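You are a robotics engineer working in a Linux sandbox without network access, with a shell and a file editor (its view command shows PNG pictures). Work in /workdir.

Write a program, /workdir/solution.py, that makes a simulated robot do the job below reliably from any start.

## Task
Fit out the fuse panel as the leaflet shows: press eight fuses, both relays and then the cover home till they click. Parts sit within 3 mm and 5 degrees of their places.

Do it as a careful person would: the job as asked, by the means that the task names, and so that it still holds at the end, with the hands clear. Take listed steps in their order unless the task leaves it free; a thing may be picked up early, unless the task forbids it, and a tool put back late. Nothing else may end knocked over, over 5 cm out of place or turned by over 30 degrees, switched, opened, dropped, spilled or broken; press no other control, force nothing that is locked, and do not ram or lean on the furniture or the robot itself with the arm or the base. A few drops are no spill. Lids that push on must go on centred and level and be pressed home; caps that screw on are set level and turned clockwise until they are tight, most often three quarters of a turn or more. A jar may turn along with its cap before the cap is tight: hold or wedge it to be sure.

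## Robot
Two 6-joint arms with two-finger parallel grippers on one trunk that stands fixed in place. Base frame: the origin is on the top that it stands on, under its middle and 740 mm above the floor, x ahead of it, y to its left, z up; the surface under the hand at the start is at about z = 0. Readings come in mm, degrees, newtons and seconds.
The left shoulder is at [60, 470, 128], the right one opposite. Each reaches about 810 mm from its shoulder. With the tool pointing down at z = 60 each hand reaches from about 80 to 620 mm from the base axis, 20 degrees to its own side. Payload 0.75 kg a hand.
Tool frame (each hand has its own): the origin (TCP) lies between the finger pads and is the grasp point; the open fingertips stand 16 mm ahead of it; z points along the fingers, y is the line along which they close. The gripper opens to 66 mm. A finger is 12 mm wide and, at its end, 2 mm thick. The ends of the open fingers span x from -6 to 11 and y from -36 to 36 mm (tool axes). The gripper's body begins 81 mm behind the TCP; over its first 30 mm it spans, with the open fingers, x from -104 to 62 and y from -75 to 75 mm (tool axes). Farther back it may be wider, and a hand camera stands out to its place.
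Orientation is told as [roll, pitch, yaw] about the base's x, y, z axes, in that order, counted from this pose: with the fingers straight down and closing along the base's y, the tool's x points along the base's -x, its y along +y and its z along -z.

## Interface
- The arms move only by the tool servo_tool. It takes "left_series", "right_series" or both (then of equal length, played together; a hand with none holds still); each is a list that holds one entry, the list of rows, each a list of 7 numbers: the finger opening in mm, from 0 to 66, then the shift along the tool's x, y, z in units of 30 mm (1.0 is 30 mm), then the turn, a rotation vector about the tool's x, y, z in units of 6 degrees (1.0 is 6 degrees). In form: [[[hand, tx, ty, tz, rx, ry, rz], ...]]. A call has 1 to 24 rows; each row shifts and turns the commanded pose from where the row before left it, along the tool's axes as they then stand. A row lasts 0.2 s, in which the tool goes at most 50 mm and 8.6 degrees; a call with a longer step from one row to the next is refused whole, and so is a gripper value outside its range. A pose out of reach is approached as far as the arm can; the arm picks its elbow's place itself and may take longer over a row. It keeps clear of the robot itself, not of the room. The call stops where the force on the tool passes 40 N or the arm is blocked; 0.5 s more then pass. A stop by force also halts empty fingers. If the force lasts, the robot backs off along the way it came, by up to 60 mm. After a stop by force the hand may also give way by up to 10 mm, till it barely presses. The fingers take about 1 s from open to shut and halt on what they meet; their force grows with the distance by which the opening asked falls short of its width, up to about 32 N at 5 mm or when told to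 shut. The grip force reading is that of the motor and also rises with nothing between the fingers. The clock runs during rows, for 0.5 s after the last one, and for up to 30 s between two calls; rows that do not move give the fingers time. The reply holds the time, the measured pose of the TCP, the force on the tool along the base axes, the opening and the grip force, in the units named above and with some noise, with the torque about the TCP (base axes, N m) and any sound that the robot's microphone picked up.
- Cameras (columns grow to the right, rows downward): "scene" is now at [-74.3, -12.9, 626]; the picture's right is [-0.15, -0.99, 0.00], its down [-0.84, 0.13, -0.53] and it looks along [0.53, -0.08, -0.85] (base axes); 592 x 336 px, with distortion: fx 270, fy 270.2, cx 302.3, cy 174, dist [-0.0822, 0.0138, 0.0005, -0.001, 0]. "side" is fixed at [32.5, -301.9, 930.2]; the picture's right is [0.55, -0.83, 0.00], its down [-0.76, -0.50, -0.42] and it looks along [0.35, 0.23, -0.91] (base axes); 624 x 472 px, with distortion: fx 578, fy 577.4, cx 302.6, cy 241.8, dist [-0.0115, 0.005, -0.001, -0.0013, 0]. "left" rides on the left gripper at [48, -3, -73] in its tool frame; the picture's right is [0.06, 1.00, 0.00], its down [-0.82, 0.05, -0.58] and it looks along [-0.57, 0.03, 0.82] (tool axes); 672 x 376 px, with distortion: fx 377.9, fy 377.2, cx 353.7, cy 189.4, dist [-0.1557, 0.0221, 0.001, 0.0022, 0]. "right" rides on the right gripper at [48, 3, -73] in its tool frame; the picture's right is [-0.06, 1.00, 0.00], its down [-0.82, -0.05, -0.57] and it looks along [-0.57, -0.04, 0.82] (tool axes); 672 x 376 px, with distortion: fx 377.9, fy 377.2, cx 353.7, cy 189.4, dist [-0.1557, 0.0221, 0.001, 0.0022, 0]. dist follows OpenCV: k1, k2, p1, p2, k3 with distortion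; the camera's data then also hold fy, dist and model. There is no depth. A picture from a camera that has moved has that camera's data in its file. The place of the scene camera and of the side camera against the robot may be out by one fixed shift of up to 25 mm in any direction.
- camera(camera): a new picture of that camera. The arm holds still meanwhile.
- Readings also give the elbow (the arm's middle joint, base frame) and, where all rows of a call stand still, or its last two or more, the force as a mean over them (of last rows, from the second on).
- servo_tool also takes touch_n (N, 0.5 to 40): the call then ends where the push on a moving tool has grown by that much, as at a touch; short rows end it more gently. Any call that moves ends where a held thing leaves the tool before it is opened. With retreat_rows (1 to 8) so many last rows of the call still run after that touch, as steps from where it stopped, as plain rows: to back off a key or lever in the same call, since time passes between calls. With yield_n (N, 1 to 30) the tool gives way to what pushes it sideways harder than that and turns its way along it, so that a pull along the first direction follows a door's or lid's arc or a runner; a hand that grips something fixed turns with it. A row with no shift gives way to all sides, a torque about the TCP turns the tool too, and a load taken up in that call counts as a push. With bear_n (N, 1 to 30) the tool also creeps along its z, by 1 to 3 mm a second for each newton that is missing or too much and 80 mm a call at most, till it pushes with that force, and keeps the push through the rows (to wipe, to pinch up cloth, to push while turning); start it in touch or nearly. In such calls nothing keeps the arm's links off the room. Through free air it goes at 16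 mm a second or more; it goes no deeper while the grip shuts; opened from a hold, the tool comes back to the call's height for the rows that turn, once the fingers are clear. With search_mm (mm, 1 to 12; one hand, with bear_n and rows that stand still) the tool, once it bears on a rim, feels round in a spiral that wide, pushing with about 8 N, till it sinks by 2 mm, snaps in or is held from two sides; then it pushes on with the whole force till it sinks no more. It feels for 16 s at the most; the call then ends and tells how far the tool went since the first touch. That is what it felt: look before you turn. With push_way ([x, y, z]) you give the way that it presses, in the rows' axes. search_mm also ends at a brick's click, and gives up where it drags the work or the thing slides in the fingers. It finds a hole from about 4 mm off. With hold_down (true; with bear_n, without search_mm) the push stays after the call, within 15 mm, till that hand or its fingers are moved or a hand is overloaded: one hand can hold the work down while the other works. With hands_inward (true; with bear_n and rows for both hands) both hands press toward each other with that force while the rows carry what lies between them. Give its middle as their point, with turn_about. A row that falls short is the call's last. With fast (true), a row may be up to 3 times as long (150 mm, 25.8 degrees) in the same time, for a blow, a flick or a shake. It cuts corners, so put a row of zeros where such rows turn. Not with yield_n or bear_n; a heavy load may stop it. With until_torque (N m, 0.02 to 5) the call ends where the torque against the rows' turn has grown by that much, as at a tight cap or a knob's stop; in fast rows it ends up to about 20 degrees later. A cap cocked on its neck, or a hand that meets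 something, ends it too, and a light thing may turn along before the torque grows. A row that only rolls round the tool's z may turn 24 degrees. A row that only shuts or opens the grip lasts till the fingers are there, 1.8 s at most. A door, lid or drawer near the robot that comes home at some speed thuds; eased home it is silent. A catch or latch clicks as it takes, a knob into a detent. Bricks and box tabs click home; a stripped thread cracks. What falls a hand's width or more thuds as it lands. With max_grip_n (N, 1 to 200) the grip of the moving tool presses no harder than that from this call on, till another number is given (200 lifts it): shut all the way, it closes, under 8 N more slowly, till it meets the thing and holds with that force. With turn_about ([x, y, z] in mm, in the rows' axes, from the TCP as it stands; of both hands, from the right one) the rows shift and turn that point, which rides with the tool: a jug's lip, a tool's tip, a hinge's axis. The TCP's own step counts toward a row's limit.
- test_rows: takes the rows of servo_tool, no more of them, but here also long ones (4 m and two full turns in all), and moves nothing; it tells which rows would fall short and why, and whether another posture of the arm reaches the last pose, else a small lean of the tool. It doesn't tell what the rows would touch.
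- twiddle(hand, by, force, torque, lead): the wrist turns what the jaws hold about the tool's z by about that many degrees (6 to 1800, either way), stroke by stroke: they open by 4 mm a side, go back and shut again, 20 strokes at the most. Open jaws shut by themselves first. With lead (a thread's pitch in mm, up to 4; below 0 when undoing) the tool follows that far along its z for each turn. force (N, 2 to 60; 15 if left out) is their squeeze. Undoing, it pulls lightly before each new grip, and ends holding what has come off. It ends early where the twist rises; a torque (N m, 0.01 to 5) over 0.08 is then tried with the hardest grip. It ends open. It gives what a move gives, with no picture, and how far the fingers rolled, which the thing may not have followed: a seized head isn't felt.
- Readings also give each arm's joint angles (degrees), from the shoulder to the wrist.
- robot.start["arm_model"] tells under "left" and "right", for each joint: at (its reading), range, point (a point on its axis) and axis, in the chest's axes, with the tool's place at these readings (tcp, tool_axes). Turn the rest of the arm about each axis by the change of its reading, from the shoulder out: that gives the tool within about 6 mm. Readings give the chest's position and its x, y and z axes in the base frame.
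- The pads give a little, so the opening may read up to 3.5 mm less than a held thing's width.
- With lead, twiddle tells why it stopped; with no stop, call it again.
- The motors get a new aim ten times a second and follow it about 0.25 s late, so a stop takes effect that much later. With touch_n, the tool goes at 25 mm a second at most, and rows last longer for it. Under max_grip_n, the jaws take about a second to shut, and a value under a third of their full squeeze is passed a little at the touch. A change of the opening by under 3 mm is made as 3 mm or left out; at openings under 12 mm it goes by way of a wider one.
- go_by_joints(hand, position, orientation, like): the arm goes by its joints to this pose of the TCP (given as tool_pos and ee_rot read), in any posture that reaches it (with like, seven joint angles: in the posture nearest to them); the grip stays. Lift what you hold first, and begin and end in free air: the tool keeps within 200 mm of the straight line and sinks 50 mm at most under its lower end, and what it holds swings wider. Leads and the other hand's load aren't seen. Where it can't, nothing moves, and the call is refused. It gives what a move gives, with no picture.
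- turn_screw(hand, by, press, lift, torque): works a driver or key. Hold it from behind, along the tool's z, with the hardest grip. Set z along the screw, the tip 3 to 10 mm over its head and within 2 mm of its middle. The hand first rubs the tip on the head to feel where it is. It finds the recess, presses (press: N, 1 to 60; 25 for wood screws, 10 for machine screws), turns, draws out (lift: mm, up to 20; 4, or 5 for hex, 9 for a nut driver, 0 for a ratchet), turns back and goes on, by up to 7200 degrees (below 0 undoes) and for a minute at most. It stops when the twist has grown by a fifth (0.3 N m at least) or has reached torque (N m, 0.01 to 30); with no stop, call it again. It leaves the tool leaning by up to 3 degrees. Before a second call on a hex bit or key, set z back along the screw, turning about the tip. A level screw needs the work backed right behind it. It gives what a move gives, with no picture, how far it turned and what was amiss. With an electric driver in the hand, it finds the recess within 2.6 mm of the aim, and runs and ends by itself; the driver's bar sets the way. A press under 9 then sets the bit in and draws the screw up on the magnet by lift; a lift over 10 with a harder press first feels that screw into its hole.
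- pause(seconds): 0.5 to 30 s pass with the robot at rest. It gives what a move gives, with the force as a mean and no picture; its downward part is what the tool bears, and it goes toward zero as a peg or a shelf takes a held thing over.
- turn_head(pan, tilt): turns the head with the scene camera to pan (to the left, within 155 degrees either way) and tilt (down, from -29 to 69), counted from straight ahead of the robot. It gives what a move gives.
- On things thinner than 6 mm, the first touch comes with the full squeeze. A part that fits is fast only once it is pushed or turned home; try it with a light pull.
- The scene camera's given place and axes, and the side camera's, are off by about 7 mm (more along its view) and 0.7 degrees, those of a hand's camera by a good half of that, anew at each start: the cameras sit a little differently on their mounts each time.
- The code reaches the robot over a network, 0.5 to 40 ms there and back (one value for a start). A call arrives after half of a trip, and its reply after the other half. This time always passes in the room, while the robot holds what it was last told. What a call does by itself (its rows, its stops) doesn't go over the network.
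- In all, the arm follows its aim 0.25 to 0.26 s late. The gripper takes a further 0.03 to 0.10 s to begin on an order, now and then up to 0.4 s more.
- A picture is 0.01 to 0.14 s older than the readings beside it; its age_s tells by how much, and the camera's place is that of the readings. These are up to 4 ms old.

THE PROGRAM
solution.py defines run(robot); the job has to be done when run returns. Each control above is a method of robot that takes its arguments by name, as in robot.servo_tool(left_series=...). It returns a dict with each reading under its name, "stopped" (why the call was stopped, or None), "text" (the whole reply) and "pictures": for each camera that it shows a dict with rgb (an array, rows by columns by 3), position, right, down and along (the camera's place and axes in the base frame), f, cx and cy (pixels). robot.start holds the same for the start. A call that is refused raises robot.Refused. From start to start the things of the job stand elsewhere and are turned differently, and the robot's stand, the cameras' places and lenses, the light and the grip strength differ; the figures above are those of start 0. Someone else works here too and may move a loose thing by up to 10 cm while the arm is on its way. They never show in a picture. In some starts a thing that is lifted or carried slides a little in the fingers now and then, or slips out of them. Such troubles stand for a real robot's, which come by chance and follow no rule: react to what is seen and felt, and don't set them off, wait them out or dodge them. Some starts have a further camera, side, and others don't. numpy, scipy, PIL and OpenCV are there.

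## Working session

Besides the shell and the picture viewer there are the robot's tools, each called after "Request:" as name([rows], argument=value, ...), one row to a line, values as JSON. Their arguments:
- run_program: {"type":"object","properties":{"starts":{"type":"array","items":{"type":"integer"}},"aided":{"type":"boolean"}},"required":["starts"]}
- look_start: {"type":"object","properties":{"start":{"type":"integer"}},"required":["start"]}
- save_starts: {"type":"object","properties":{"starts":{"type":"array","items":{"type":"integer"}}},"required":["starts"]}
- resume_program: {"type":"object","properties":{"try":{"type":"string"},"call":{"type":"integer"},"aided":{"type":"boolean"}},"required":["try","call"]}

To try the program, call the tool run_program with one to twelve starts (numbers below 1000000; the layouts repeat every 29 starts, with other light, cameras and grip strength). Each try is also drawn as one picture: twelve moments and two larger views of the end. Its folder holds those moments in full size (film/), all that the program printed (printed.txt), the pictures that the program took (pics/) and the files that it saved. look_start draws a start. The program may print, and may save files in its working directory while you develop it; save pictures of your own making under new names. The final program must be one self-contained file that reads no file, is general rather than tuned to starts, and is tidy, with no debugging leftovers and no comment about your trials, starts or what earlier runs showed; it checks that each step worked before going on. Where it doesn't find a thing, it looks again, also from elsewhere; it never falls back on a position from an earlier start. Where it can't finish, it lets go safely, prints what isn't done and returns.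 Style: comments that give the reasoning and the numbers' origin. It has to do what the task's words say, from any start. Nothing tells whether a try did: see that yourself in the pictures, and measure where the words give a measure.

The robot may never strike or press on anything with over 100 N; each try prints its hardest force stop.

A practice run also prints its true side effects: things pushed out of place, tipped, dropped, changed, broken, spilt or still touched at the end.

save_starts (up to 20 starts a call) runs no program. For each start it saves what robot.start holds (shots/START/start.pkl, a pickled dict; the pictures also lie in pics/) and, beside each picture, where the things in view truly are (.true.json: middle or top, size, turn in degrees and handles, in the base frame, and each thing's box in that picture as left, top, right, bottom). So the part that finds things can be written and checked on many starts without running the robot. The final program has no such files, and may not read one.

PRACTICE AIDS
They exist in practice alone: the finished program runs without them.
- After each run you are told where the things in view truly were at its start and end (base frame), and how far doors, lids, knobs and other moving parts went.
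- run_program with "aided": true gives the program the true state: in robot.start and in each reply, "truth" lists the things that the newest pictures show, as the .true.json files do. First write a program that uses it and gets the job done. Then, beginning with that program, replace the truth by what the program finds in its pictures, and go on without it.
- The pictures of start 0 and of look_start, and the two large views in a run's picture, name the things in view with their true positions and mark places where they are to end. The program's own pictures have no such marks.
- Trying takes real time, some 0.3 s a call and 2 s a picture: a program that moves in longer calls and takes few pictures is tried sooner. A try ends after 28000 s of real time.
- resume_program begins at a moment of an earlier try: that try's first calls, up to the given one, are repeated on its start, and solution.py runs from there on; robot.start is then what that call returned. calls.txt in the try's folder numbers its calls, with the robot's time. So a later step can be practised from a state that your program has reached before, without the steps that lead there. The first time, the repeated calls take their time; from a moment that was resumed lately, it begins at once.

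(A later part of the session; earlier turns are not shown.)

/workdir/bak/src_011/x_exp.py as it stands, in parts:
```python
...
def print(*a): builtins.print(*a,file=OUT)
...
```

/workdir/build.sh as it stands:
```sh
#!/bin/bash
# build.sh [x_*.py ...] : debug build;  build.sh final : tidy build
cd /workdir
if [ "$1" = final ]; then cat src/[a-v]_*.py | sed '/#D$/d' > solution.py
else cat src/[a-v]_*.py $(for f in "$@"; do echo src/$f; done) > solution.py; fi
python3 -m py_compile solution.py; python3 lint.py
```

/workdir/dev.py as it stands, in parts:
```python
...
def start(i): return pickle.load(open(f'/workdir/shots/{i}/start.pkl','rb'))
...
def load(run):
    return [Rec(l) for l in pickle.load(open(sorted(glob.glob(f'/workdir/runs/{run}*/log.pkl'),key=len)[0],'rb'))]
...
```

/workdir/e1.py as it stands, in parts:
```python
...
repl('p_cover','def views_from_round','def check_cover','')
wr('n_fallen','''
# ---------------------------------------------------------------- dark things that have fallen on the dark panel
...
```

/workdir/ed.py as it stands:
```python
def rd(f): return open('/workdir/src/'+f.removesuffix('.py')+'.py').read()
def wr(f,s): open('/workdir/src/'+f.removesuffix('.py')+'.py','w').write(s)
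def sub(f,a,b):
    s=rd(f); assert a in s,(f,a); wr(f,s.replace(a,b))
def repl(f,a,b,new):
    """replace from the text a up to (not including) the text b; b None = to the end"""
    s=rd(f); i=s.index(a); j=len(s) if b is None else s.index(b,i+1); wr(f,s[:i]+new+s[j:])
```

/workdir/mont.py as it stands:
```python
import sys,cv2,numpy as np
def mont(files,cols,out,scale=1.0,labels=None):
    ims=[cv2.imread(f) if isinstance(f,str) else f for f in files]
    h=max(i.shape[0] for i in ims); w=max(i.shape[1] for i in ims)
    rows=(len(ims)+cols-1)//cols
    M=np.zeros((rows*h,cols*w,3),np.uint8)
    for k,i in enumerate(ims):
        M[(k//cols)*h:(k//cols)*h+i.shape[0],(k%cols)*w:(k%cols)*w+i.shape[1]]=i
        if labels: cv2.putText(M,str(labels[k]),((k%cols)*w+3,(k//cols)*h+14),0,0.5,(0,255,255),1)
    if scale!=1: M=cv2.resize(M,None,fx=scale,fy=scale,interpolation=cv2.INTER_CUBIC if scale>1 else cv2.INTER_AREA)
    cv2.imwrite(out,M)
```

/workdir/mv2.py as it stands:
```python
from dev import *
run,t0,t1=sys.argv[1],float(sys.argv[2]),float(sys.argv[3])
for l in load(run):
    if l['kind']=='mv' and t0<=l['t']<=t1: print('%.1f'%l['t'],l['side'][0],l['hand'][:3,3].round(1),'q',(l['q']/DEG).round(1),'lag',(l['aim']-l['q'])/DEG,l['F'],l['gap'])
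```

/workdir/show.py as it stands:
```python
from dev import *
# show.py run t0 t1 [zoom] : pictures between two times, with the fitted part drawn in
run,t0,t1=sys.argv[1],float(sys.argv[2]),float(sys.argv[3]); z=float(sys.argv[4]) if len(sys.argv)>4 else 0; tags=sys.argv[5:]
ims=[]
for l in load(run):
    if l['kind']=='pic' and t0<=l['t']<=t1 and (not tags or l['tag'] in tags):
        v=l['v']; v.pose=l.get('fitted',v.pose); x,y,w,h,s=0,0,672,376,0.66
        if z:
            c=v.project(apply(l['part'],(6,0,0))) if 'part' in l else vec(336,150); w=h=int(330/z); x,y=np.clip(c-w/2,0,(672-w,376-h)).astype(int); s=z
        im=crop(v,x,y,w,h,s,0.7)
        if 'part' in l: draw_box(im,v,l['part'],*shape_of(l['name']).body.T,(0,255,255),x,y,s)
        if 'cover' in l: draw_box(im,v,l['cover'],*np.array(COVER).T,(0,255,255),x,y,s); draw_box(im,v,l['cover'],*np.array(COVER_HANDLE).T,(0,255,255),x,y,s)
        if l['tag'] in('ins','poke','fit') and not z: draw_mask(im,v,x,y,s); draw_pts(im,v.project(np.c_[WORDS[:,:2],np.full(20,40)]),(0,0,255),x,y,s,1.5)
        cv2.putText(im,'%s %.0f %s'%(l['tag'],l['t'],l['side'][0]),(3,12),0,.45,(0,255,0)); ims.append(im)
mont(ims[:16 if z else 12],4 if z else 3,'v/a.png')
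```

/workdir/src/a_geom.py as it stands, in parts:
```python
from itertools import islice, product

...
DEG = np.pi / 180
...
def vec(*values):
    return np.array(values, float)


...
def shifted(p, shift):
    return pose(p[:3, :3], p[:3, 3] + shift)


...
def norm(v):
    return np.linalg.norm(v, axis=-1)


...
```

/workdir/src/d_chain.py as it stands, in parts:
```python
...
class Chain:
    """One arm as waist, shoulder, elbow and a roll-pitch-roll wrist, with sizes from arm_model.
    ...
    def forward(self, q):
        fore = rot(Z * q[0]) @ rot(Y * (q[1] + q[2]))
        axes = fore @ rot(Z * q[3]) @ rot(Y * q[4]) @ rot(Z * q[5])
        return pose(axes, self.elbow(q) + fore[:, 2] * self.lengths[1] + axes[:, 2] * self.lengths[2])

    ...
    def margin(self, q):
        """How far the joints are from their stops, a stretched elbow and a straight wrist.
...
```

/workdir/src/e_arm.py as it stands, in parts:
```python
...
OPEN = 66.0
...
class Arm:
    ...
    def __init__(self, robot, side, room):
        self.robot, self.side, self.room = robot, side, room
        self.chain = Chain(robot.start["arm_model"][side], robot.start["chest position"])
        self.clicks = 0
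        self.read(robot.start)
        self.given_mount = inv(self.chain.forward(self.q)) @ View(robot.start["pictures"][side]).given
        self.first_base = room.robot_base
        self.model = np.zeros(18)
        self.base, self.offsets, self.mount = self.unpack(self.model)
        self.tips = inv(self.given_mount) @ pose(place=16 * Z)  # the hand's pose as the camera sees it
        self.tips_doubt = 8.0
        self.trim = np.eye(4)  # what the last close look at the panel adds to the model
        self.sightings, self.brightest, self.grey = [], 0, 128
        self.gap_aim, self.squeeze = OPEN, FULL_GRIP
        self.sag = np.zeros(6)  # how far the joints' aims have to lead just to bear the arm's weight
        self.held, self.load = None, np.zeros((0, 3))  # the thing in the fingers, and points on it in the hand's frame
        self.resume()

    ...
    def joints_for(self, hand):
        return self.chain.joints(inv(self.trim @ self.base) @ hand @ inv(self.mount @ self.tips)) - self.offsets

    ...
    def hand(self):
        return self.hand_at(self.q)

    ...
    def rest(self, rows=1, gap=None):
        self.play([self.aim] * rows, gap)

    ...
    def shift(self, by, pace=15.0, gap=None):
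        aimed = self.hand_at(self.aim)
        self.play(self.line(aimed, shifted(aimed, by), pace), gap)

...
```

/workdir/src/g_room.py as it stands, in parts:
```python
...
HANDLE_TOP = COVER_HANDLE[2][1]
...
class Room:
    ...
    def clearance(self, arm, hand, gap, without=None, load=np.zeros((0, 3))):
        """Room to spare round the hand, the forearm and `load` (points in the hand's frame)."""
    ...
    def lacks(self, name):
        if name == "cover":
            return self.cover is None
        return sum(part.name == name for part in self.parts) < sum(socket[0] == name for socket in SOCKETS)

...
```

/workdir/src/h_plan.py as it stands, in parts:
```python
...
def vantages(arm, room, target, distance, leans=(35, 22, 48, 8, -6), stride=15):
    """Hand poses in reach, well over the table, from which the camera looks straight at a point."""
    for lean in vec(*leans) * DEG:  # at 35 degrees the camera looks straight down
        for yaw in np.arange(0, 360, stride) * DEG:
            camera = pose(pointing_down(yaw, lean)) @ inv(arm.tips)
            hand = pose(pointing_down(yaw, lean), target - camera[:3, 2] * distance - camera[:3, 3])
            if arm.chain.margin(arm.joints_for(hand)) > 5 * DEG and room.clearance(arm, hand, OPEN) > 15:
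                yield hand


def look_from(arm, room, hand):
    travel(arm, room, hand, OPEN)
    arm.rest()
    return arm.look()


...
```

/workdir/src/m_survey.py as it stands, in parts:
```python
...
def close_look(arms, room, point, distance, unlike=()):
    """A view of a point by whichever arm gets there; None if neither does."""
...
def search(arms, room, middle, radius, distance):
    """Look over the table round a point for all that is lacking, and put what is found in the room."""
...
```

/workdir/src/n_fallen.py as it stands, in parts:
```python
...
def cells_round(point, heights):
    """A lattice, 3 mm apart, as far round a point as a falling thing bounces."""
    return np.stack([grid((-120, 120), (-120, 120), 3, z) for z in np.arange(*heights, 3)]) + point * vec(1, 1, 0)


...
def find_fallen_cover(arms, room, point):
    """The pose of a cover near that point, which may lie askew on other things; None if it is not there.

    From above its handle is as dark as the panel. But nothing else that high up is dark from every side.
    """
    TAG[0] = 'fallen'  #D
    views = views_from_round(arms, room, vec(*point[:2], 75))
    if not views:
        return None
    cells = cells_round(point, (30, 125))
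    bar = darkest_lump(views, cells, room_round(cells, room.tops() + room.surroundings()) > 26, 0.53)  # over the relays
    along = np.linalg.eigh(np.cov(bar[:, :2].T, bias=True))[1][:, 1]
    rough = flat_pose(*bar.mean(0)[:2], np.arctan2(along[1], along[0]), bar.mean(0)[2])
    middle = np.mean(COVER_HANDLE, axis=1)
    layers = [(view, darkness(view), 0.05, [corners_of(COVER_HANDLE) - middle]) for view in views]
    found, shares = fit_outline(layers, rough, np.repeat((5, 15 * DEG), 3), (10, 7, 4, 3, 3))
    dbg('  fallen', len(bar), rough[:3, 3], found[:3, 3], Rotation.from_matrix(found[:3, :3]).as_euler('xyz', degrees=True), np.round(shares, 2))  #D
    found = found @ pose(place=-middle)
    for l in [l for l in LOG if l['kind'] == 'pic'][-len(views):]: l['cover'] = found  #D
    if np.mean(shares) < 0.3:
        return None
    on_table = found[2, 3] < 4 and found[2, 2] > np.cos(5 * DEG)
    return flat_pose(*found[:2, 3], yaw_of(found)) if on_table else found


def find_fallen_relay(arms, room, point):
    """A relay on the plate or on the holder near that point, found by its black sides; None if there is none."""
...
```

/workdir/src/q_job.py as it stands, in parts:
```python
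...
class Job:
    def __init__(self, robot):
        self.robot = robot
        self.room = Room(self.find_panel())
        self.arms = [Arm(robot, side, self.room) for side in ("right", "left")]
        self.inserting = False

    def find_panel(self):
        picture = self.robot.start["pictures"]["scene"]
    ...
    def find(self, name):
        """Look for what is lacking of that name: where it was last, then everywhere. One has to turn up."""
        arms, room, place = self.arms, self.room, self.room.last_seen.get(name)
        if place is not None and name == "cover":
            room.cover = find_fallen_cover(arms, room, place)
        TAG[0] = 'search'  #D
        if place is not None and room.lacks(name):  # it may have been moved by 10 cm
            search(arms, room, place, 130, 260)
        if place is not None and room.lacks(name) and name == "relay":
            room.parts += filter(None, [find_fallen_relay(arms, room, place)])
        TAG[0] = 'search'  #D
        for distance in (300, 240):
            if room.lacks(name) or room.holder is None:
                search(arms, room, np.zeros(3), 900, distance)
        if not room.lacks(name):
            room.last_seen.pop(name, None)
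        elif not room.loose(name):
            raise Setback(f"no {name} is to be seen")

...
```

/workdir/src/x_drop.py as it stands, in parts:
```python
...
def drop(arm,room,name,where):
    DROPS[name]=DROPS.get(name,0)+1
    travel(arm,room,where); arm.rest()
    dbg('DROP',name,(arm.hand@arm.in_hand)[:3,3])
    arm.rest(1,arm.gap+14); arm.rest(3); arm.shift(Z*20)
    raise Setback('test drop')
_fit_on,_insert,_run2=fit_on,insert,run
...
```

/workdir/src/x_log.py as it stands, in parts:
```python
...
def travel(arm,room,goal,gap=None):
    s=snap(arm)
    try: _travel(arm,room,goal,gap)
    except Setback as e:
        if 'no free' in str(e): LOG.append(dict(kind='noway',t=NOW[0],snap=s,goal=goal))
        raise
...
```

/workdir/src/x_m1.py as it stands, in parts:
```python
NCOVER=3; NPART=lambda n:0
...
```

View /workdir/v/a.png

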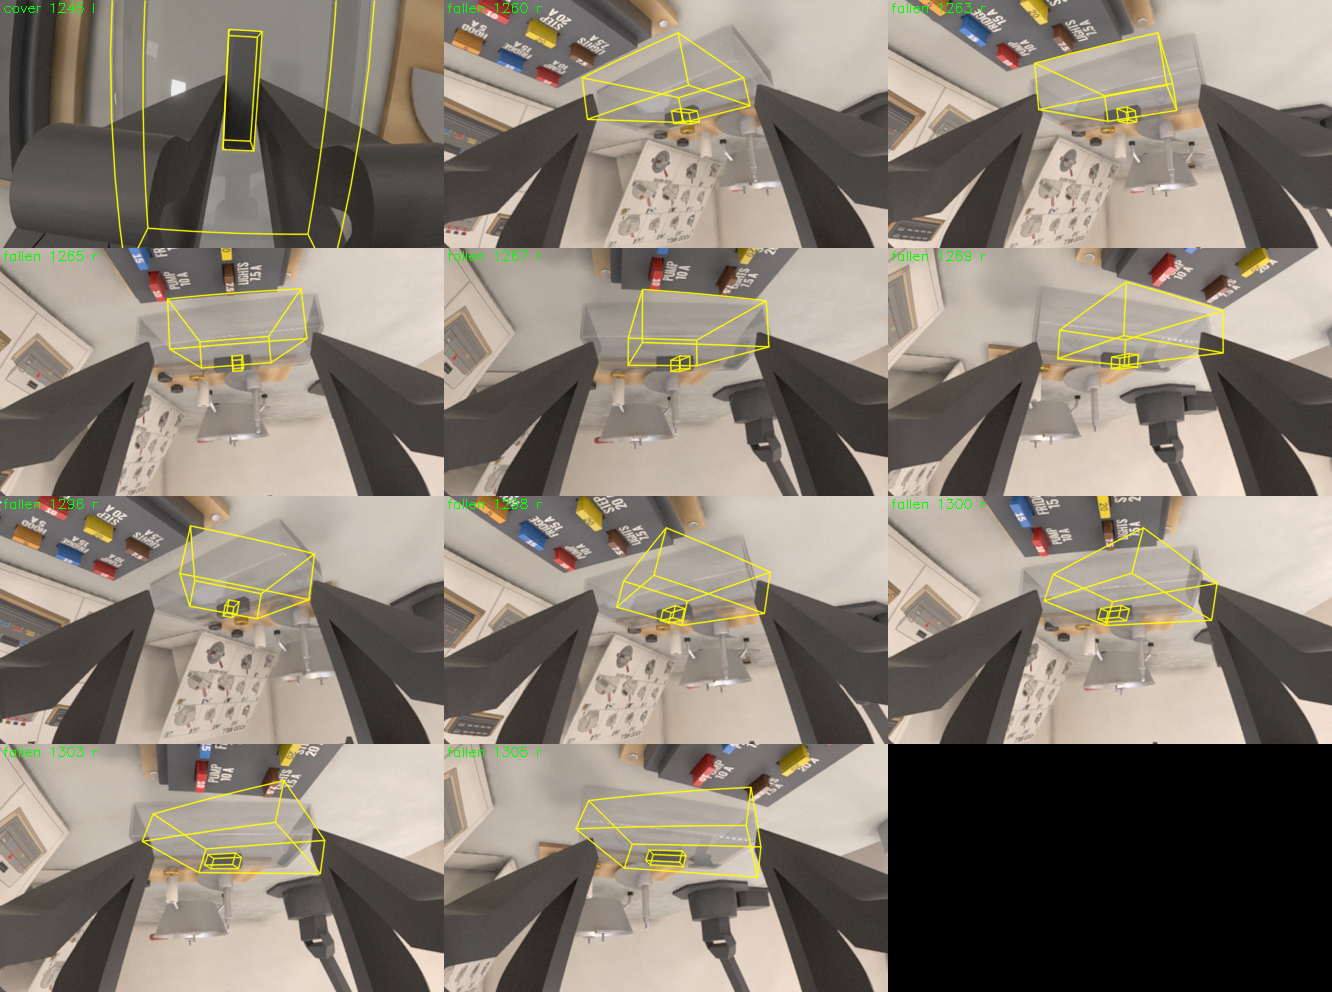

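```bash
cd /workdir && python3 mv2.py 033_start123 1322 1402 | cut -c1-170; grep -n -i 'reach' runs/033_start123/calls.txt | head -5; tail -3 runs/033_start123/calls.txt | cut -c1-300; cat src/d_chain.py
```

```text
1322.0 l [-214.5  317.1   68.7] q [-72.3  17.2 103.7   1.9  96.  -20.6] lag [-0.03 -0.2  -0.05 -0.2  -0.07 -0.21] [ 0.6 -0.6  3.2] 36.0
1323.1 l [-214.3  317.    67.4] q [-72.3  17.4 103.7   1.9  95.9 -20.5] lag [-0.07 -0.41 -0.06 -0.18  0.05 -0.26] [ 1.  -3.6  2. ] 0.0
1323.8 r [ -67.3 -356.3  254.4] q [ -0.  -23.1 105.2   0.1  98.8  -0.1] lag [ 0.04 -0.72  0.37 -0.1  -0.54  0.12] [1.4 0.2 0.6] 66.0
1324.6 r [ -67.3 -356.3  254.2] q [ -0.  -23.2 105.2   0.1  98.8  -0.1] lag [ 0.    0.01 -0.04  0.    0.04  0.  ] [ 0.6 -1.   3.3] 66.0
1325.5 l [-214.2  317.1   66.6] q [-72.3  17.5 103.8   2.   95.6 -20.6] lag [-0.06 -0.41 -0.19 -0.21  0.28 -0.22] [ 0.9 -2.2  1.3] 6.0
1326.6 l [-213.9  314.7   85.3] q [-72.3  13.6 104.    1.9  95.7 -20.5] lag [-0.06 -1.59 -0.34 -0.13  0.25 -0.26] [ 2.  -6.1 -3.5] 6.0
1327.5 l [-214.4  316.1  123.2] q [-72.3  10.6 100.5   1.9 102.3 -20.9] lag [-0.03 -1.34 -1.17 -0.15  0.66  0.02] [ 0.1 -0.3 -4.9] 6.0
1328.3 l [-214.3  316.   122.7] q [-72.3  10.8 100.4   1.9 102.4 -20.8] lag [ 0.   -0.19  0.08 -0.02 -0.11 -0.05] [ 0.8 -0.7  3.3] 6.0
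1332.5 l [-62.  575.9 255.6] q [ -0.2 -23.9 106.1   0.1  98.1  -0. ] lag [ 0.24  0.1  -0.54 -0.1   0.24  0.02] [-0.4 -0.1  2.8] 65.6
1336.9 r [-166.8  146.   108.9] q [ 66.3  16.9  95.5  33.7  45.2 -57. ] lag [-0.09 -0.29 -0.1   0.45 -0.35 -0.24] [-0.3  1.6  3.5] 66.0
1337.6 r [-166.8  146.1  108.5] q [ 66.3  16.9  95.7  33.8  45.  -57.1] lag [-0.09 -0.28 -0.23  0.3  -0.13 -0.17] [0.9 0.2 4.1] 66.0
1338.4 r [-168.4  144.1  111.6] q [ 66.3  17.   94.4  32.5  47.5 -55. ] lag [-0.06 -1.7  -1.04 -0.39  0.18  0.52] [-0.1 -0.5 -4.8] 66.0
1340.0 r [-122.1  161.7  110. ] q [ 59.5  27.9  77.8  36.6  62.8 -73.1] lag [ 0.04 -0.12 -0.12  0.54 -0.34 -0.09] [-0.1 -0.2  3.1] 66.0
1340.7 r [-122.1  161.8  109.7] q [ 59.5  27.8  78.   36.8  62.6 -73.2] lag [ 0.04 -0.09 -0.27  0.4  -0.16 -0.03] [0.7 1.8 3.4] 66.0
1341.5 r [-124.   160.8  116.2] q [ 59.5  28.   76.3  36.1  65.  -71.3] lag [ 0.03 -1.2  -0.93 -0.05  0.02  0.38] [-2.3 -3.2 -2.7] 66.0
1343.0 r [-81.5 187.7 109.4] q [ 56.1  46.   45.9  35.9  84.8 -79.3] lag [ 0.32 -0.26  0.02  0.46 -0.49  0.12] [2.4 1.  3.1] 66.0
1343.8 r [-81.9 188.  108.5] q [ 56.1  46.1  46.   35.9  84.7 -79.3] lag [ 0.28 -0.33 -0.04  0.44 -0.4   0.08] [0.6 0.4 3.9] 66.0
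1344.6 r [-83.1 188.5 123.5] q [ 56.2  46.5  42.4  35.9  87.6 -77.1] lag [ 0.21 -0.69 -0.38  0.2  -0.22  0.23] [ -9.2 -13.7  -2.7] 66.0
1349.2 r [ -69.  -356.1  252.9] q [  0.  -23.7 105.9   0.1  98.4  -0.4] lag [-0.04 -0.16 -0.36 -0.1  -0.08  0.44] [4.8 0.2 3.2] 66.0
1354.6 l [-19.1 307.4 179.3] q [-37.6  24.1  68.1 -13.7 114.7 139.5] lag [-3.75 11.43 -3.69 -1.6   1.23 12.59] [-8.4  6.  -3.2] 65.6
1356.2 l [-31.4 279.3 112.3] q [-41.2  35.6  65.3 -15.1 115.7 152.2] lag [-0.11 -0.07 -0.84 -0.25  0.23 -0.05] [-5.3  4.9  0.7] 65.6
1356.9 l [-31.4 279.3 112.1] q [-41.2  35.6  65.3 -15.  115.7 152.2] lag [-0.09 -0.09 -0.82 -0.3   0.22 -0.14] [-4.2  5.1  0.2] 65.6
1361.0 l [-202.9  506.7  136.3] q [ 23.8 -53.2 151.4 -29.5  96.3 123.2] lag [ 3.06  2.55  4.58 -1.3  -1.21 -2.1 ] [1.4 1.5 2.9] 65.6
1361.7 r [ -70.1 -356.4  251.9] q [ -0.  -23.8 106.2   0.1  98.4  -0.4] lag [ 0.03 -0.06 -0.64 -0.09 -0.11  0.42] [2.4 0.9 0.8] 66.0
1362.5 r [ -70.1 -356.5  251.6] q [ -0.1 -23.8 106.2   0.1  98.4  -0.3] lag [ 0.03 -0.06 -0.01 -0.   -0.03 -0.07] [ 0.6 -0.5  1.9] 66.0
1363.2 l [-203.   506.5  136. ] q [ 23.8 -53.1 151.5 -29.5  96.3 123.3] lag [ 0.05 -0.1  -0.06  0.03  0.03 -0.02] [2.4 1.  2.9] 65.6
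1363.9 l [-205.2  505.7  151.2] q [ 24.1 -54.  148.9 -29.8  99.6 121.3] lag [-0.3   0.23 -1.17  0.03  0.28 -0.34] [ 0.8 -0.8 -4.1] 65.6
1364.7 l [-205.1  506.2  151.4] q [ 24.3 -53.9 148.9 -29.7  99.7 121.4] lag [-0.26 -0.02  0.04 -0.03 -0.1  -0.12] [1.8 2.1 3.6] 65.6
1368.3 l [-62.9 576.8 252.6] q [  0.2 -23.6 106.4  -0.2  98.3   0.3] lag [-0.24 -0.26 -0.85  0.2   0.01 -0.32] [-4.2  0.4 -4.2] 65.6
1372.7 r [-167.4  146.6  107.6] q [ 66.3  17.   95.7  34.2  44.9 -57.5] lag [-0.12 -0.42 -0.24 -0.01 -0.07  0.19] [0.8 1.1 3.6] 66.0
1373.4 r [-167.4  146.7  107.4] q [ 66.3  17.   95.7  34.1  44.8 -57.4] lag [-0.14 -0.43 -0.28  0.02  0.02  0.08] [0.2 2.  3.5] 66.0
1374.2 r [-169.3  144.5  111.5] q [ 66.3  17.1  94.3  32.7  47.6 -55.1] lag [-0.11 -1.79 -0.93 -0.52  0.03  0.56] [-0.9  0.2 -4.9] 66.0
1375.7 r [-120.5  164.5  109.8] q [ 59.6  28.4  76.9  36.3  62.9 -72.6] lag [-0.03 -0.66  0.78  0.82 -0.41 -0.64] [-0.2  0.2  3.2] 66.0
1376.5 r [-120.5  164.6  109.5] q [ 59.6  28.4  76.9  36.4  62.9 -72.6] lag [-0.04 -0.69  0.78  0.81 -0.38 -0.62] [0.7 1.1 3.9] 66.0
1377.3 r [-123.   162.7  114. ] q [ 59.6  28.5  75.9  36.   64.9 -71. ] lag [-0.04 -1.7  -0.48  0.07  0.19  0.13] [-0.4 -2.4 -3.5] 66.0
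1378.8 r [-83.7 189.2 106.2] q [ 56.4  45.9  46.6  35.7  84.  -79.1] lag [-0.02 -0.15 -0.71  0.65  0.35 -0.06] [2.5 2.3 3.1] 66.0
1379.5 r [-83.9 189.4 105.2] q [ 56.4  46.   46.7  35.8  83.9 -79.1] lag [-0.04 -0.23 -0.76  0.62  0.43 -0.09] [1.6 2.7 2.4] 66.0
1380.4 r [-85.4 188.7 116.7] q [ 56.4  46.1  44.3  35.8  86.2 -77.3] lag [-0.05 -0.32 -2.29  0.31  1.14  0.49] [-5.6 -8.2 -3.3] 66.0
1384.9 r [ -66.6 -355.6  253.2] q [  0.2 -23.3 105.5   0.   98.3   0.1] lag [-0.22 -0.61  0.05 -0.   -0.04 -0.12] [6.6 0.  2.3] 66.0
1390.4 l [-19.7 307.6 177.9] q [-37.6  23.7  68.8 -13.6 114.1 139.2] lag [-3.7  11.76 -4.39 -1.72  1.86 12.89] [-8.1  6.7 -2.9] 65.6
1391.9 l [-31.4 279.2 113. ] q [-41.2  35.5  65.2 -15.  115.8 152.2] lag [-0.07 -0.   -0.76 -0.32  0.16 -0.09] [-3.1  2.9  1.9] 65.6
1392.7 l [-31.5 279.1 112.8] q [-41.2  35.6  65.2 -15.1 115.8 152.2] lag [-0.1  -0.04 -0.78 -0.2   0.18 -0.08] [-3.3  3.4  2.2] 65.6
1396.8 l [-203.2  502.7  136.8] q [ 21.8 -53.7 151.5 -30.   95.6 121. ] lag [ 5.03  3.11  4.45 -0.79 -0.5   0.16] [2.2 2.9 2.2] 65.6
1397.5 l [-203.3  503.   136.6] q [ 21.8 -53.7 151.5 -29.9  95.6 120.9] lag [ 0.02  0.    0.   -0.11  0.02  0.08] [0.9 2.  2.6] 65.6
1398.2 r [ -67.9 -356.   252.5] q [  0.  -23.4 105.8   0.1  98.4  -0. ] lag [-0.04 -0.48 -0.19 -0.1  -0.13  0.05] [2.7 0.5 1.9] 66.0
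1399.0 r [ -68.1 -356.1  252.2] q [  0.1 -23.4 105.8   0.   98.5   0.1] lag [-0.06 -0.04 -0.03  0.1  -0.03 -0.15] [ 0.5 -0.1  3. ] 66.0
1399.7 l [-203.5  503.1  136.3] q [ 22.  -53.7 151.6 -29.9  95.7 121.1] lag [-0.19 -0.01 -0.09 -0.08 -0.04 -0.13] [1.8 0.9 2.4] 65.6
1400.4 l [-204.4  502.3  149.7] q [ 21.2 -54.  149.1 -29.9  98.  118.6] lag [ 0.6  -0.23 -1.22 -0.29  1.1   0.08] [-0.8 -0.5 -3.2] 65.6
1401.2 l [-204.8  502.4  149.5] q [ 21.3 -54.  149.1 -29.9  98.1 118.7] lag [-0.05  0.   -0.04 -0.06 -0.08 -0.06] [0.7 1.5 2.5] 65.6
1198 1655.4 s go_by_joints
1199 1659.0 s servo_tool
1200 1659.0 s camera

# ---------------------------------------------------------------- arms

class Chain:
    """One arm as waist, shoulder, elbow and a roll-pitch-roll wrist, with sizes from arm_model.

    Joint values are those of the right arm; the left one, its mirror image, counts three of them
    the other way round.
    """

    def __init__(self, model, chest):
        used = [0, 1, 3, 4, 5, 6]
        points = np.array(model["point"])[used]
        mirror = np.sign(model["axis"][0][2])
        self.shoulder = points[1] + chest
        upper, fore = points[2] - points[1], points[4] - points[2]
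        self.lengths = norm(upper), norm(fore), norm(model["tcp"] - points[4])
        self.crank = np.arccos(upper[2] / norm(upper)) * np.sign(upper[:2] @ fore[:2]) - model["at"][1] * DEG
        limits = np.array(model["range"])[used] * vec(mirror, 1, 1, mirror, 1, mirror)[:, None] * DEG
        self.low, self.high = limits.min(1), limits.max(1)
        # Turned 76.8 degrees inward the arm meets the robot's body (test_rows says so).
        self.low[0], self.high[0] = sorted(vec(-60, 76.6) * mirror * DEG)

    def elbow(self, q):
        return self.shoulder + rot(Z * q[0]) @ rot(Y * (q[1] + self.crank)) @ Z * self.lengths[0]

    def forward(self, q):
        fore = rot(Z * q[0]) @ rot(Y * (q[1] + q[2]))
        axes = fore @ rot(Z * q[3]) @ rot(Y * q[4]) @ rot(Z * q[5])
        return pose(axes, self.elbow(q) + fore[:, 2] * self.lengths[1] + axes[:, 2] * self.lengths[2])

    def joints(self, p):
        """Joint values with the elbow up and the wrist bent down; a wrist out of reach is pulled in."""
        upper, fore, hand = self.lengths
        wrist = p[:3, 3] - p[:3, 2] * hand - self.shoulder
        span = min(norm(wrist), upper + fore - 1e-6)
        slope = np.arctan2(norm(wrist[:2]), wrist[2])
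        at_shoulder = np.arccos(np.clip((upper ** 2 + span ** 2 - fore ** 2) / (2 * upper * span), -1, 1))
        at_wrist = np.arccos(np.clip((fore ** 2 + span ** 2 - upper ** 2) / (2 * fore * span), -1, 1))
        waist, lift = np.arctan2(wrist[1], wrist[0]), slope - at_shoulder - self.crank
        m = (rot(Z * waist) @ rot(Y * (slope + at_wrist))).T @ p[:3, :3]
        return vec(waist, lift, slope + at_wrist - lift, np.arctan2(m[1, 2], m[0, 2]),
                   np.arccos(np.clip(m[2, 2], -1, 1)), np.arctan2(m[2, 1], -m[2, 0]))

    def margin(self, q):
        """How far the joints are from their stops, a stretched elbow and a straight wrist.

        The waist counts threefold: it bears no weight, and a degree of it moves the hand a long way.
        """
        stops = np.minimum(q - self.low, self.high - q) * vec(3, 1, 1, 1, 1, 1)
        return min(stops.min(), q[2] - self.crank - 14 * DEG, q[4] - 15 * DEG)
```

```bash
cd /workdir && cat > t.py <<'E'
from dev import *
ch=Chain(start(0)['arm_model']['left'],start(0)['chest position']); print(ch.low/DEG,ch.high/DEG,ch.lengths,ch.crank/DEG,ch.shoulder)
for d in sorted(glob.glob('runs/033*')+glob.glob('runs/028*')):
    L=[l for l in load(d[5:]) if l['kind']=='mv']
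    q=np.array([l['q'] for l in L])/DEG; k=q[:,2].argmax()
    print(d[5:],q[k].round(),L[k]['tag'],L[k]['side'],'reach',norm((ch.forward(L[k]['q'])[:3,3]-ch.shoulder)[:2]).round(),(q[:,2]>140).sum())
E
python3 t.py; grep -l 'fell short' runs/*/out.txt; python3 show.py 033_start123 1230 1315
```

```text
[ -76.6 -104.     2.  -175.  -105.  -175. ] [ 60.  70. 178. 175. 126. 175.] (np.float64(305.8433095557266), np.float64(300.01793279735796), np.float64(199.72208190382955)) 11.227121059049418 [ 59.8 470.  128.1]
028_start100 [  38.    7.  142.   78.   41. -131.] take right reach 330.0 38
028_start105 [ 33.  -6. 142.  -1.  46. -98.] pick right reach 230.0 5
028_start106 [ 59. -16. 152.  -1.  45. 164.] pick right reach 178.0 10
028_start108 [  45.    3.  149.   87.   40. -139.] take right reach 308.0 17
028_start112 [ 14.  -6. 142.  -2.  46. -71.] pick right reach 233.0 7
028_start114 [ 69. -12. 149.  -2.  44. -64.] pick right reach 200.0 10
028_start115 [ 45. -11. 148.   0.  45.  -6.] pick right reach 201.0 10
028_start28 [ 45. -11. 147.   0.  46.  -7.] pick right reach 201.0 9
028_start66 [ 44. -14. 150.  -0.  42.  96.] pick right reach 199.0 7
028_start87 [  54.    8.  139.   83.   34. -132.] take right reach 362.0 0
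028_start90 [  65.  -22.  145.  -14.   38. -150.] search right reach 263.0 7
028_start93 [  72.    4.  131.   -5.   29. -162.] put right reach 348.0 0
033_start116 [  54.    9.  145.  104.   36. -148.] take right reach 356.0 15
033_start117 [ 66. -15. 151.  -1.  45. 152.] pick right reach 182.0 10
033_start118 [  34.   -7.  162.   96.   36. -145.] take right reach 258.0 11
033_start119 [ 60.  -4. 140.  -2.  44.  18.] pick right reach 245.0 4
033_start120 [ 49. -10. 146.   2.  44.  82.] pick right reach 211.0 12
033_start121 [ 44. -12. 148.   2.  46. 106.] pick right reach 196.0 24
033_start122 [ 67.   4. 132.  18.  31. 130.] put right reach 340.0 0
033_start123 [ 24. -53. 152. -30.  96. 123.] safe left reach 109.0 44
033_start124 [ 44. -14. 150.  -1.  42.  96.] pick right reach 200.0 8
033_start125 [  39.   -3.  159.  104.   37. -152.] take right reach 279.0 13
033_start126 [ 22.   3. 131.   0.  46.  48.] pick right reach 289.0 0
033_start127 [  55.   -2.  156.  116.   26. -149.] take right reach 306.0 18
runs/016_start12/out.txt
runs/016_start13/out.txt
runs/016_start7/out.txt
runs/025_start33/out.txt
runs/033_start123/out.txt
```

View /workdir/v/a.png

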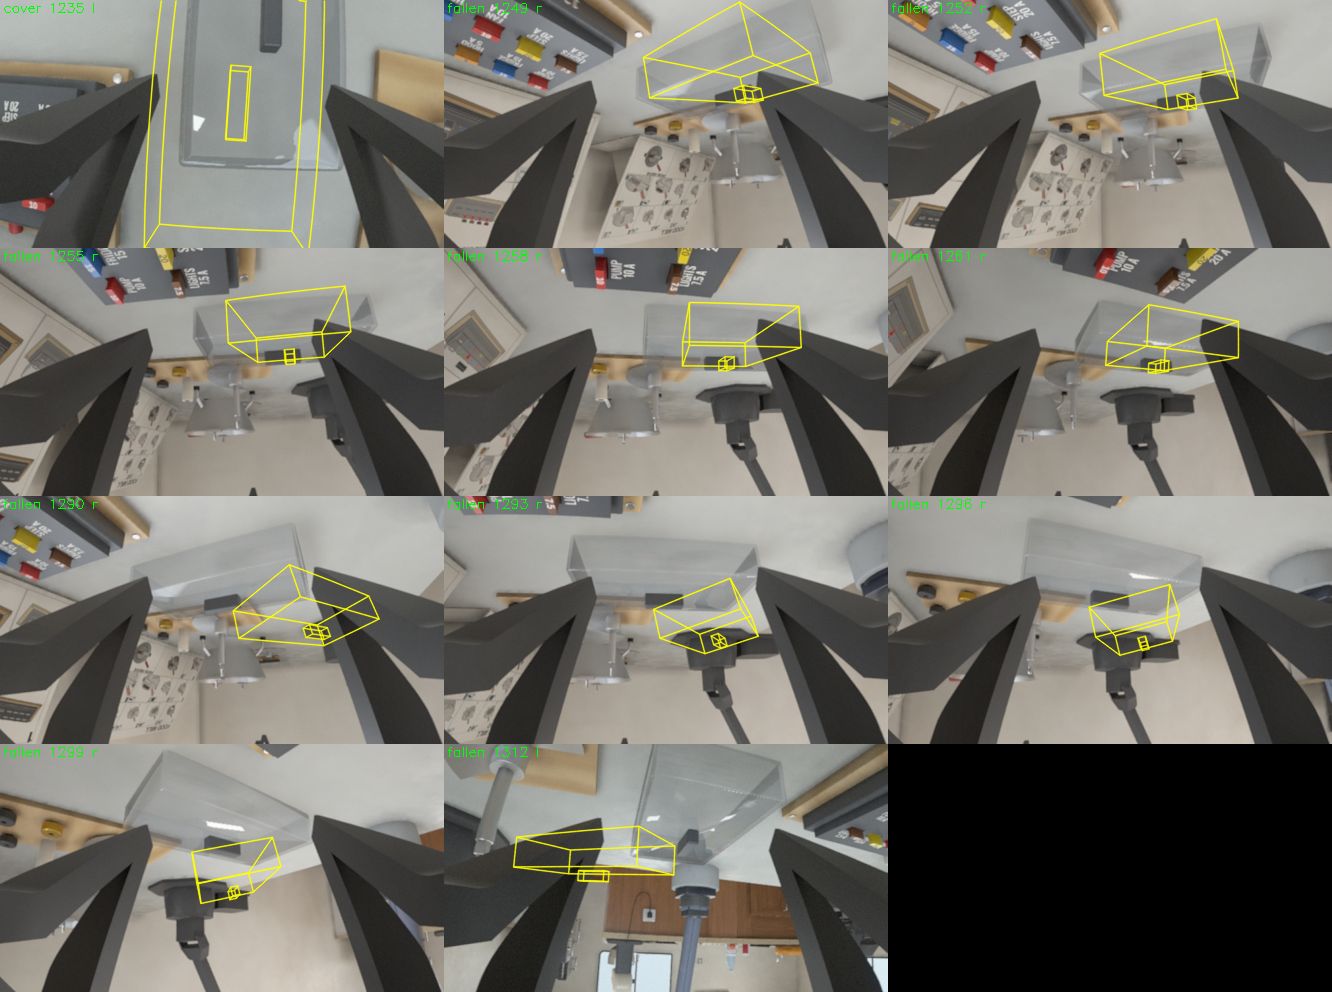

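```bash
cd /workdir && grep -A3 ' fallen ' runs/0[12]*/out.txt runs/033_start124/out.txt | grep 'fallen\|sunk\|SETBACK' | cut -c6-190 | tail -50; cat src/x_drop.py src/x_m2.py src/x_m3.py
```

```text
020_start1/out.txt:571   fallen 0.7990102 113 [-27.62  75.75  74.5 ] [-27.58  78.35  76.65] [-11.2   -1.18  71.79] [0.6  0.57 0.45 0.25 0.39]
020_start1/out.txt-583   sunk [-0.22 -0.55 -2.2 ] [ 8.4 18.5  0.9]
020_start1/out.txt:633   fallen 0.8050812 169 [-1.07 -6.54 84.87] [-0.2  -5.78 87.07] [ 2.24 -1.22 72.85] [0.65 0.73 0.95 0.24 0.11]
020_start1/out.txt-646   sunk [ 0.67 -0.97 -1.59] [ 9.4 11.6  2.3]
020_start1/out.txt:696   fallen 0.8036309 198 [19.25 29.04 86.02] [17.16 27.21 88.11] [ 7.94  9.94 81.6 ] [0.49 0.56 0.62 0.03 0.33]
020_start1/out.txt-708   sunk [ 1.04 -1.54 -1.69] [11.1 14.1  1.1]
020_start25/out.txt:454   fallen 0.7668481 157 [-37.03   0.02  77.25] [-36.89  -0.13  79.36] [-4.02  0.46 88.3 ] [0.28 0.85 0.93 0.55 0.73]
020_start25/out.txt-468   sunk [ 0.58 -0.04  0.  ] [ 1.   2.9 10.1]
020_start25/out.txt:516   fallen 0.7163377 224 [-97.81   1.32  63.66] [-100.96    0.72   64.83] [-18.75   0.33  89.03] [0.41 0.78 0.59 0.17 0.74]
020_start25/out.txt-530   sunk [ 1.31  0.31 -0.53] [0.3 1.1 3. ]
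020_start25/out.txt:577   fallen 0.72691244 110 [ 11.42 -48.13  84.11] [  9.85 -46.64  86.88] [ -1.91  -0.37 120.68] [0.25 0.58 0.87 0.32 0.64]
020_start25/out.txt-591   sunk [-0.47 -0.46 -0.55] [ 0.9 -0.1  3.5]
020_start5/out.txt:493   fallen 0.78723615 173 [-82.36 -13.67  66.57] [-81.03 -16.06  69.26] [-16.01  -0.99 103.05] [0.52 0.65 0.68 0.72 0.71]
020_start5/out.txt-508   sunk [-0.63  1.1  -0.77] [2.7 8.9 0.4]
020_start5/out.txt:559   fallen 0.7634347 142 [-66.76 -36.45  72.49] [-65.81 -34.92  74.97] [-17.29  -7.57  87.64] [0.79 0.84 0.55 0.56 0.66]
020_start5/out.txt-575   sunk [-0.06 -1.67 -1.1 ] [ 4.8  8.8 -0.8]
020_start5/out.txt:625   fallen 0.7140918 126 [-98.8   18.85  63.5 ] [-97.48  21.67  65.53] [-19.46   0.    81.32] [0.6  0.88 0.62 0.51 0.63]
020_start5/out.txt-639   sunk [-0.2  -0.22 -1.18] [-2.5 -5.3  0.1]
020_start6/out.txt:516   fallen 0.8140594 215 [25.73 70.65 78.89] [25.97 71.12 79.59] [14.46  9.2  88.92] [0.49 0.63 0.96 0.22 0.61]
020_start6/out.txt-526   sunk [-1.04  0.15 -0.7 ] [ 4.  -3.9  1.9]
020_start6/out.txt:569   fallen 0.75505024 143 [-79.49 -28.77  61.57] [-79.32 -27.53  63.03] [-16.52  -0.77 111.15] [0.61 0.55 0.89 0.11 0.22]
020_start6/out.txt-583   sunk [-0.17  0.44  0.35] [2.  3.4 1.1]
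020_start6/out.txt:628   fallen 0.7099643 166 [-58.86  16.1   80.44] [-57.22  13.74  81.65] [-12.88  10.   103.25] [0.76 0.47 0.36 0.29 0.44]
020_start6/out.txt-646   sunk [0.33 0.43 0.34] [2.4 7.4 3.5]
025_start45/out.txt:1435   fallen 592 [-18.76 232.36  42.02] [-20.86 243.21  41.05] [ 2.22 13.71 87.31] [0.35 0.24 0.36 0.21 0.27]

# test hook: let go of the held thing near the panel now and then
RNG=[None]; DROPS={}
def drop(arm,room,name,where):
    DROPS[name]=DROPS.get(name,0)+1
    travel(arm,room,where); arm.rest()
    dbg('DROP',name,(arm.hand@arm.in_hand)[:3,3])
    arm.rest(1,arm.gap+14); arm.rest(3); arm.shift(Z*20)
    raise Setback('test drop')
_fit_on,_insert,_run2=fit_on,insert,run
def fit_on(arm,room,seat):
    r=RNG[0]
    if DROPS.get('cover',0)<NCOVER:
        drop(arm,room,'cover',shifted(pose(rot(Z*r.uniform(-.3,.3)))@seat@inv(arm.in_hand),vec(r.uniform(-50,15),r.uniform(-40,70),r.uniform(42,70))))
    _fit_on(arm,room,seat)
def insert(arm,room,part,seat):
    r=RNG[0]; key=(part.name,*seat[:2,3].tolist())
    if DROPS.get(key,0)<NPART(part.name):
        drop(arm,room,key,shifted(seat@inv(arm.in_hand),vec(r.uniform(-25,5),r.uniform(-15,15),r.uniform(35,70))))
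    _insert(arm,room,part,seat)
def run(robot):
    RNG[0]=np.random.default_rng(int(abs(robot.start['left_tool_pos'][0]*1000+robot.start['right_tool_pos'][1]*77)))
    _run2(robot)
NCOVER=0; NPART=lambda n:3 if n=='relay' else 1 if n=='green' else 0
def fill(self,name,x,y):
    if name=='relay' or y<0 or name=='brown': _fill(self,name,x,y)
_fill,Job.fill=Job.fill,fill

# test hook: only skew grips; few parts; one drag; the cover by way of another place
_fg=fetch_grips; CNT=[0]
def fetch_grips(part):
    G=_fg(part)
    if part.pose[2,2]<0.99 or getattr(part,'n',0)>=3: return G
    want=(24,36,12)[(getattr(part,'n',0)+CNT[0])%3]
    S=[g for g in G if abs(np.arccos(min(abs(g[0][:3,1]@part.pose[:3,1]),1))/DEG-want)<1]
    return S+G
_bring=Job.bring
def bring(self,name,ways):
    part=self.room.loose(name)[0]; CNT[0]+=1
    if name in('green','relay','red'):
        plan=plan_drag(nearest_first(self.arms,part.middle),self.room,part)
        if plan and not getattr(part,'dragged',0):
            part.dragged=1
            dbg('DRAG',part.name,part.middle,plan[0].side,plan[1][:3,2],plan[2]); drag(self.arms,self.room,part,*plan); dbg('DRAGGED',part.middle)
    while getattr(part,'n',0)<3:
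        self.move_one([part],ways); part.n=getattr(part,'n',0)+1
    return _bring(self,name,ways)
Job.bring=bring
def fill(self,name,x,y):
    if x>0: _fill(self,name,x,y)
_fill,Job.fill=Job.fill,fill
_pc=plan_cover; PC=[0]
def plan_cover(arms,room,start,goals):
    PC[0]+=1
    return None if PC[0]==1 else _pc(arms,room,start,goals)
```

```bash
cd /workdir && python3 - <<'E'
from ed import *
f='n_fallen'
sub(f,'''    if not views:
        return None
    cells = cells_round(point, (30, 125))
''','''    if not views:
        return None
    steep = []  # at the table's side the low views all go much the same way, and cannot tell how far off it is
    for _ in range(2):
        steep += filter(None, [close_look(arms, room, vec(*point[:2], HANDLE_TOP), 320, steep)])
    views += steep
    cells = cells_round(point, (30, 125))
''')
sub(f,'''    if np.mean(shares) < 0.3:
        return None
''','''    if np.mean(sorted(shares)[-5:]) < 0.3 or len(bar) > 450:  # the handle fills 260 cells
        return None
''')
wr(f,rd(f)+'''

def search_fallen(arms, room, name, point):
    if name == "cover":
        room.cover = find_fallen_cover(arms, room, point)
    if name == "relay":
        room.parts += filter(None, [find_fallen_relay(arms, room, point)])
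''')
f='q_job'
repl(f,'''        if place is not None and name == "cover":''','''        for distance in (300, 240):''','''        if place is not None:
            looks = [lambda: search(arms, room, place, 130, 260),  # it may have been moved by 10 cm
                     lambda: search_fallen(arms, room, name, place)]
            # From above, a cover that lies askew may pass for level: so the two looks take turns to go first.
            for look in looks[::next(self.cover_order) if name == "cover" else 1]:
                TAG[0] = 'search'  #D
                if room.lacks(name):
                    look()
        TAG[0] = 'search'  #D
''')
sub(f,'''        self.inserting = False

    def find_panel''','''        self.inserting, self.cover_order = False, cycle((1, -1))

    def find_panel''')
sub('a_geom','from itertools import islice','from itertools import cycle, islice')
f='d_chain'
sub(f,'''        self.low[0], self.high[0] = sorted(vec(-60, 76.6) * mirror * DEG)
''','''        self.low[0], self.high[0] = sorted(vec(-60, 76.6) * mirror * DEG)
        self.barred = []  # postures in which the arm would go no farther, for fear of touching itself
''')
sub(f,'''        """How far the joints are from their stops, a stretched elbow and a straight wrist.''','''        """How far the joints are from their stops, a stretched elbow, a straight wrist and what is barred.''')
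sub(f,'''        return min(stops.min(), q[2] - self.crank - 14 * DEG, q[4] - 15 * DEG)''','''        barred = (norm((q - other)[:5]) - 15 * DEG for other in self.barred)
        return min(stops.min(), q[2] - self.crank - 14 * DEG, q[4] - 15 * DEG, *barred)''')
E
grep -B6 -A3 'fell short' runs/025_start33/out.txt | cut -c1-150;  python3 - <<'E'
import re
for l in open('/workdir/runs/025_start33/out.txt'):
    if 'fell short' in l: print(l)
E
cat src/x_m1.py
```

```text
268   examine relay 1 True [-200.8   31.3    7.5] [0. 0. 1.] 0.67 0.12
274   examine relay 2 True [-200.72   31.05    7.5 ] [0. 0. 1.] 0.71 1.26
280   examine brown 1 True [-132.82 -162.53    2.46] [0. 0. 1.] 0.77 0.81
285   examine brown 2 True [-132.68 -162.73    2.46] [0. 0. 1.] 0.63 0.96
290   examine blue 1 True [-151.31   14.94    2.46] [0. 0. 1.] 0.85 0.0
297   examine blue 2 True [-151.06   15.05    2.46] [0. 0. 1.] 0.8 0.18
303 SETBACK the arm fell short
396 search [0. 0. 0.] 900 19
409   examine green 1 True [ 109.73 -281.71    2.46] [0. 0. 1.] 0.81 0.68
414   examine green 2 True [ 109.76 -281.51    2.46] [0. 0. 1.] 0.72 0.85
303 SETBACK the arm fell short

NCOVER=3; NPART=lambda n:0
def fill(self,name,x,y):
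    if name=='relay' and x<0 or name=='green': _fill(self,name,x,y)
_fill,Job.fill=Job.fill,fill
```

```bash
cd /workdir && cp bak/src_031/d_chain.py src/ && python3 - <<'E'
from ed import *
f='h_plan'
sub(f,'''            if arm.chain.margin(arm.joints_for(hand)) > 5 * DEG and room.clearance(arm, hand, OPEN) > 15:
''','''            if (arm.chain.margin(arm.joints_for(hand)) > 5 * DEG and room.clearance(arm, hand, OPEN) > 15
                    and all(norm(hand[:3, 3] - place) > 50 for place in arm.unreached)):
''')
sub(f,'''    travel(arm, room, hand, OPEN)
    arm.rest()
''','''    arm.unreached.append(hand[:3, 3])  # a setback on the way leaves it on the list
    travel(arm, room, hand, OPEN)
    arm.unreached.pop()
    arm.rest()
''')
sub('e_arm','''        self.held, self.load = None,''','''        self.unreached = []  # places that it failed to get to for a picture; it shuns its own links, for one
        self.held, self.load = None,''')
sub('x_drop','''    if DROPS.get('cover',0)<NCOVER:
''','''    if DROPS.get('cover',0)==0 and NCOVER:
        drop(arm,room,'cover',shifted(arm.hand,vec(r.uniform(-20,20),r.uniform(-45,0),10)))
    if DROPS.get('cover',0)<NCOVER:
''')
sub('x_drop','''    _insert(arm,room,part,seat)''','''    return _insert2(arm,room,part,seat)''')
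sub('x_drop','_fit_on,_insert,_run2=','_fit_on,_insert2,_run2=')
sub('x_drop','''    travel(arm,room,where); arm.rest()''','''    arm.shift(where[:3,3]-arm.hand[:3,3]) if norm((where-arm.hand)[:3,3])<70 else travel(arm,room,where)
    arm.rest()''')
sub('x_m1','NCOVER=3','NCOVER=4')
E
./build.sh x_log.py x_drop.py x_m1.py
```

```text
ATTR? arm __dict__ 2220
ATTR? room __dict__ 2222
```

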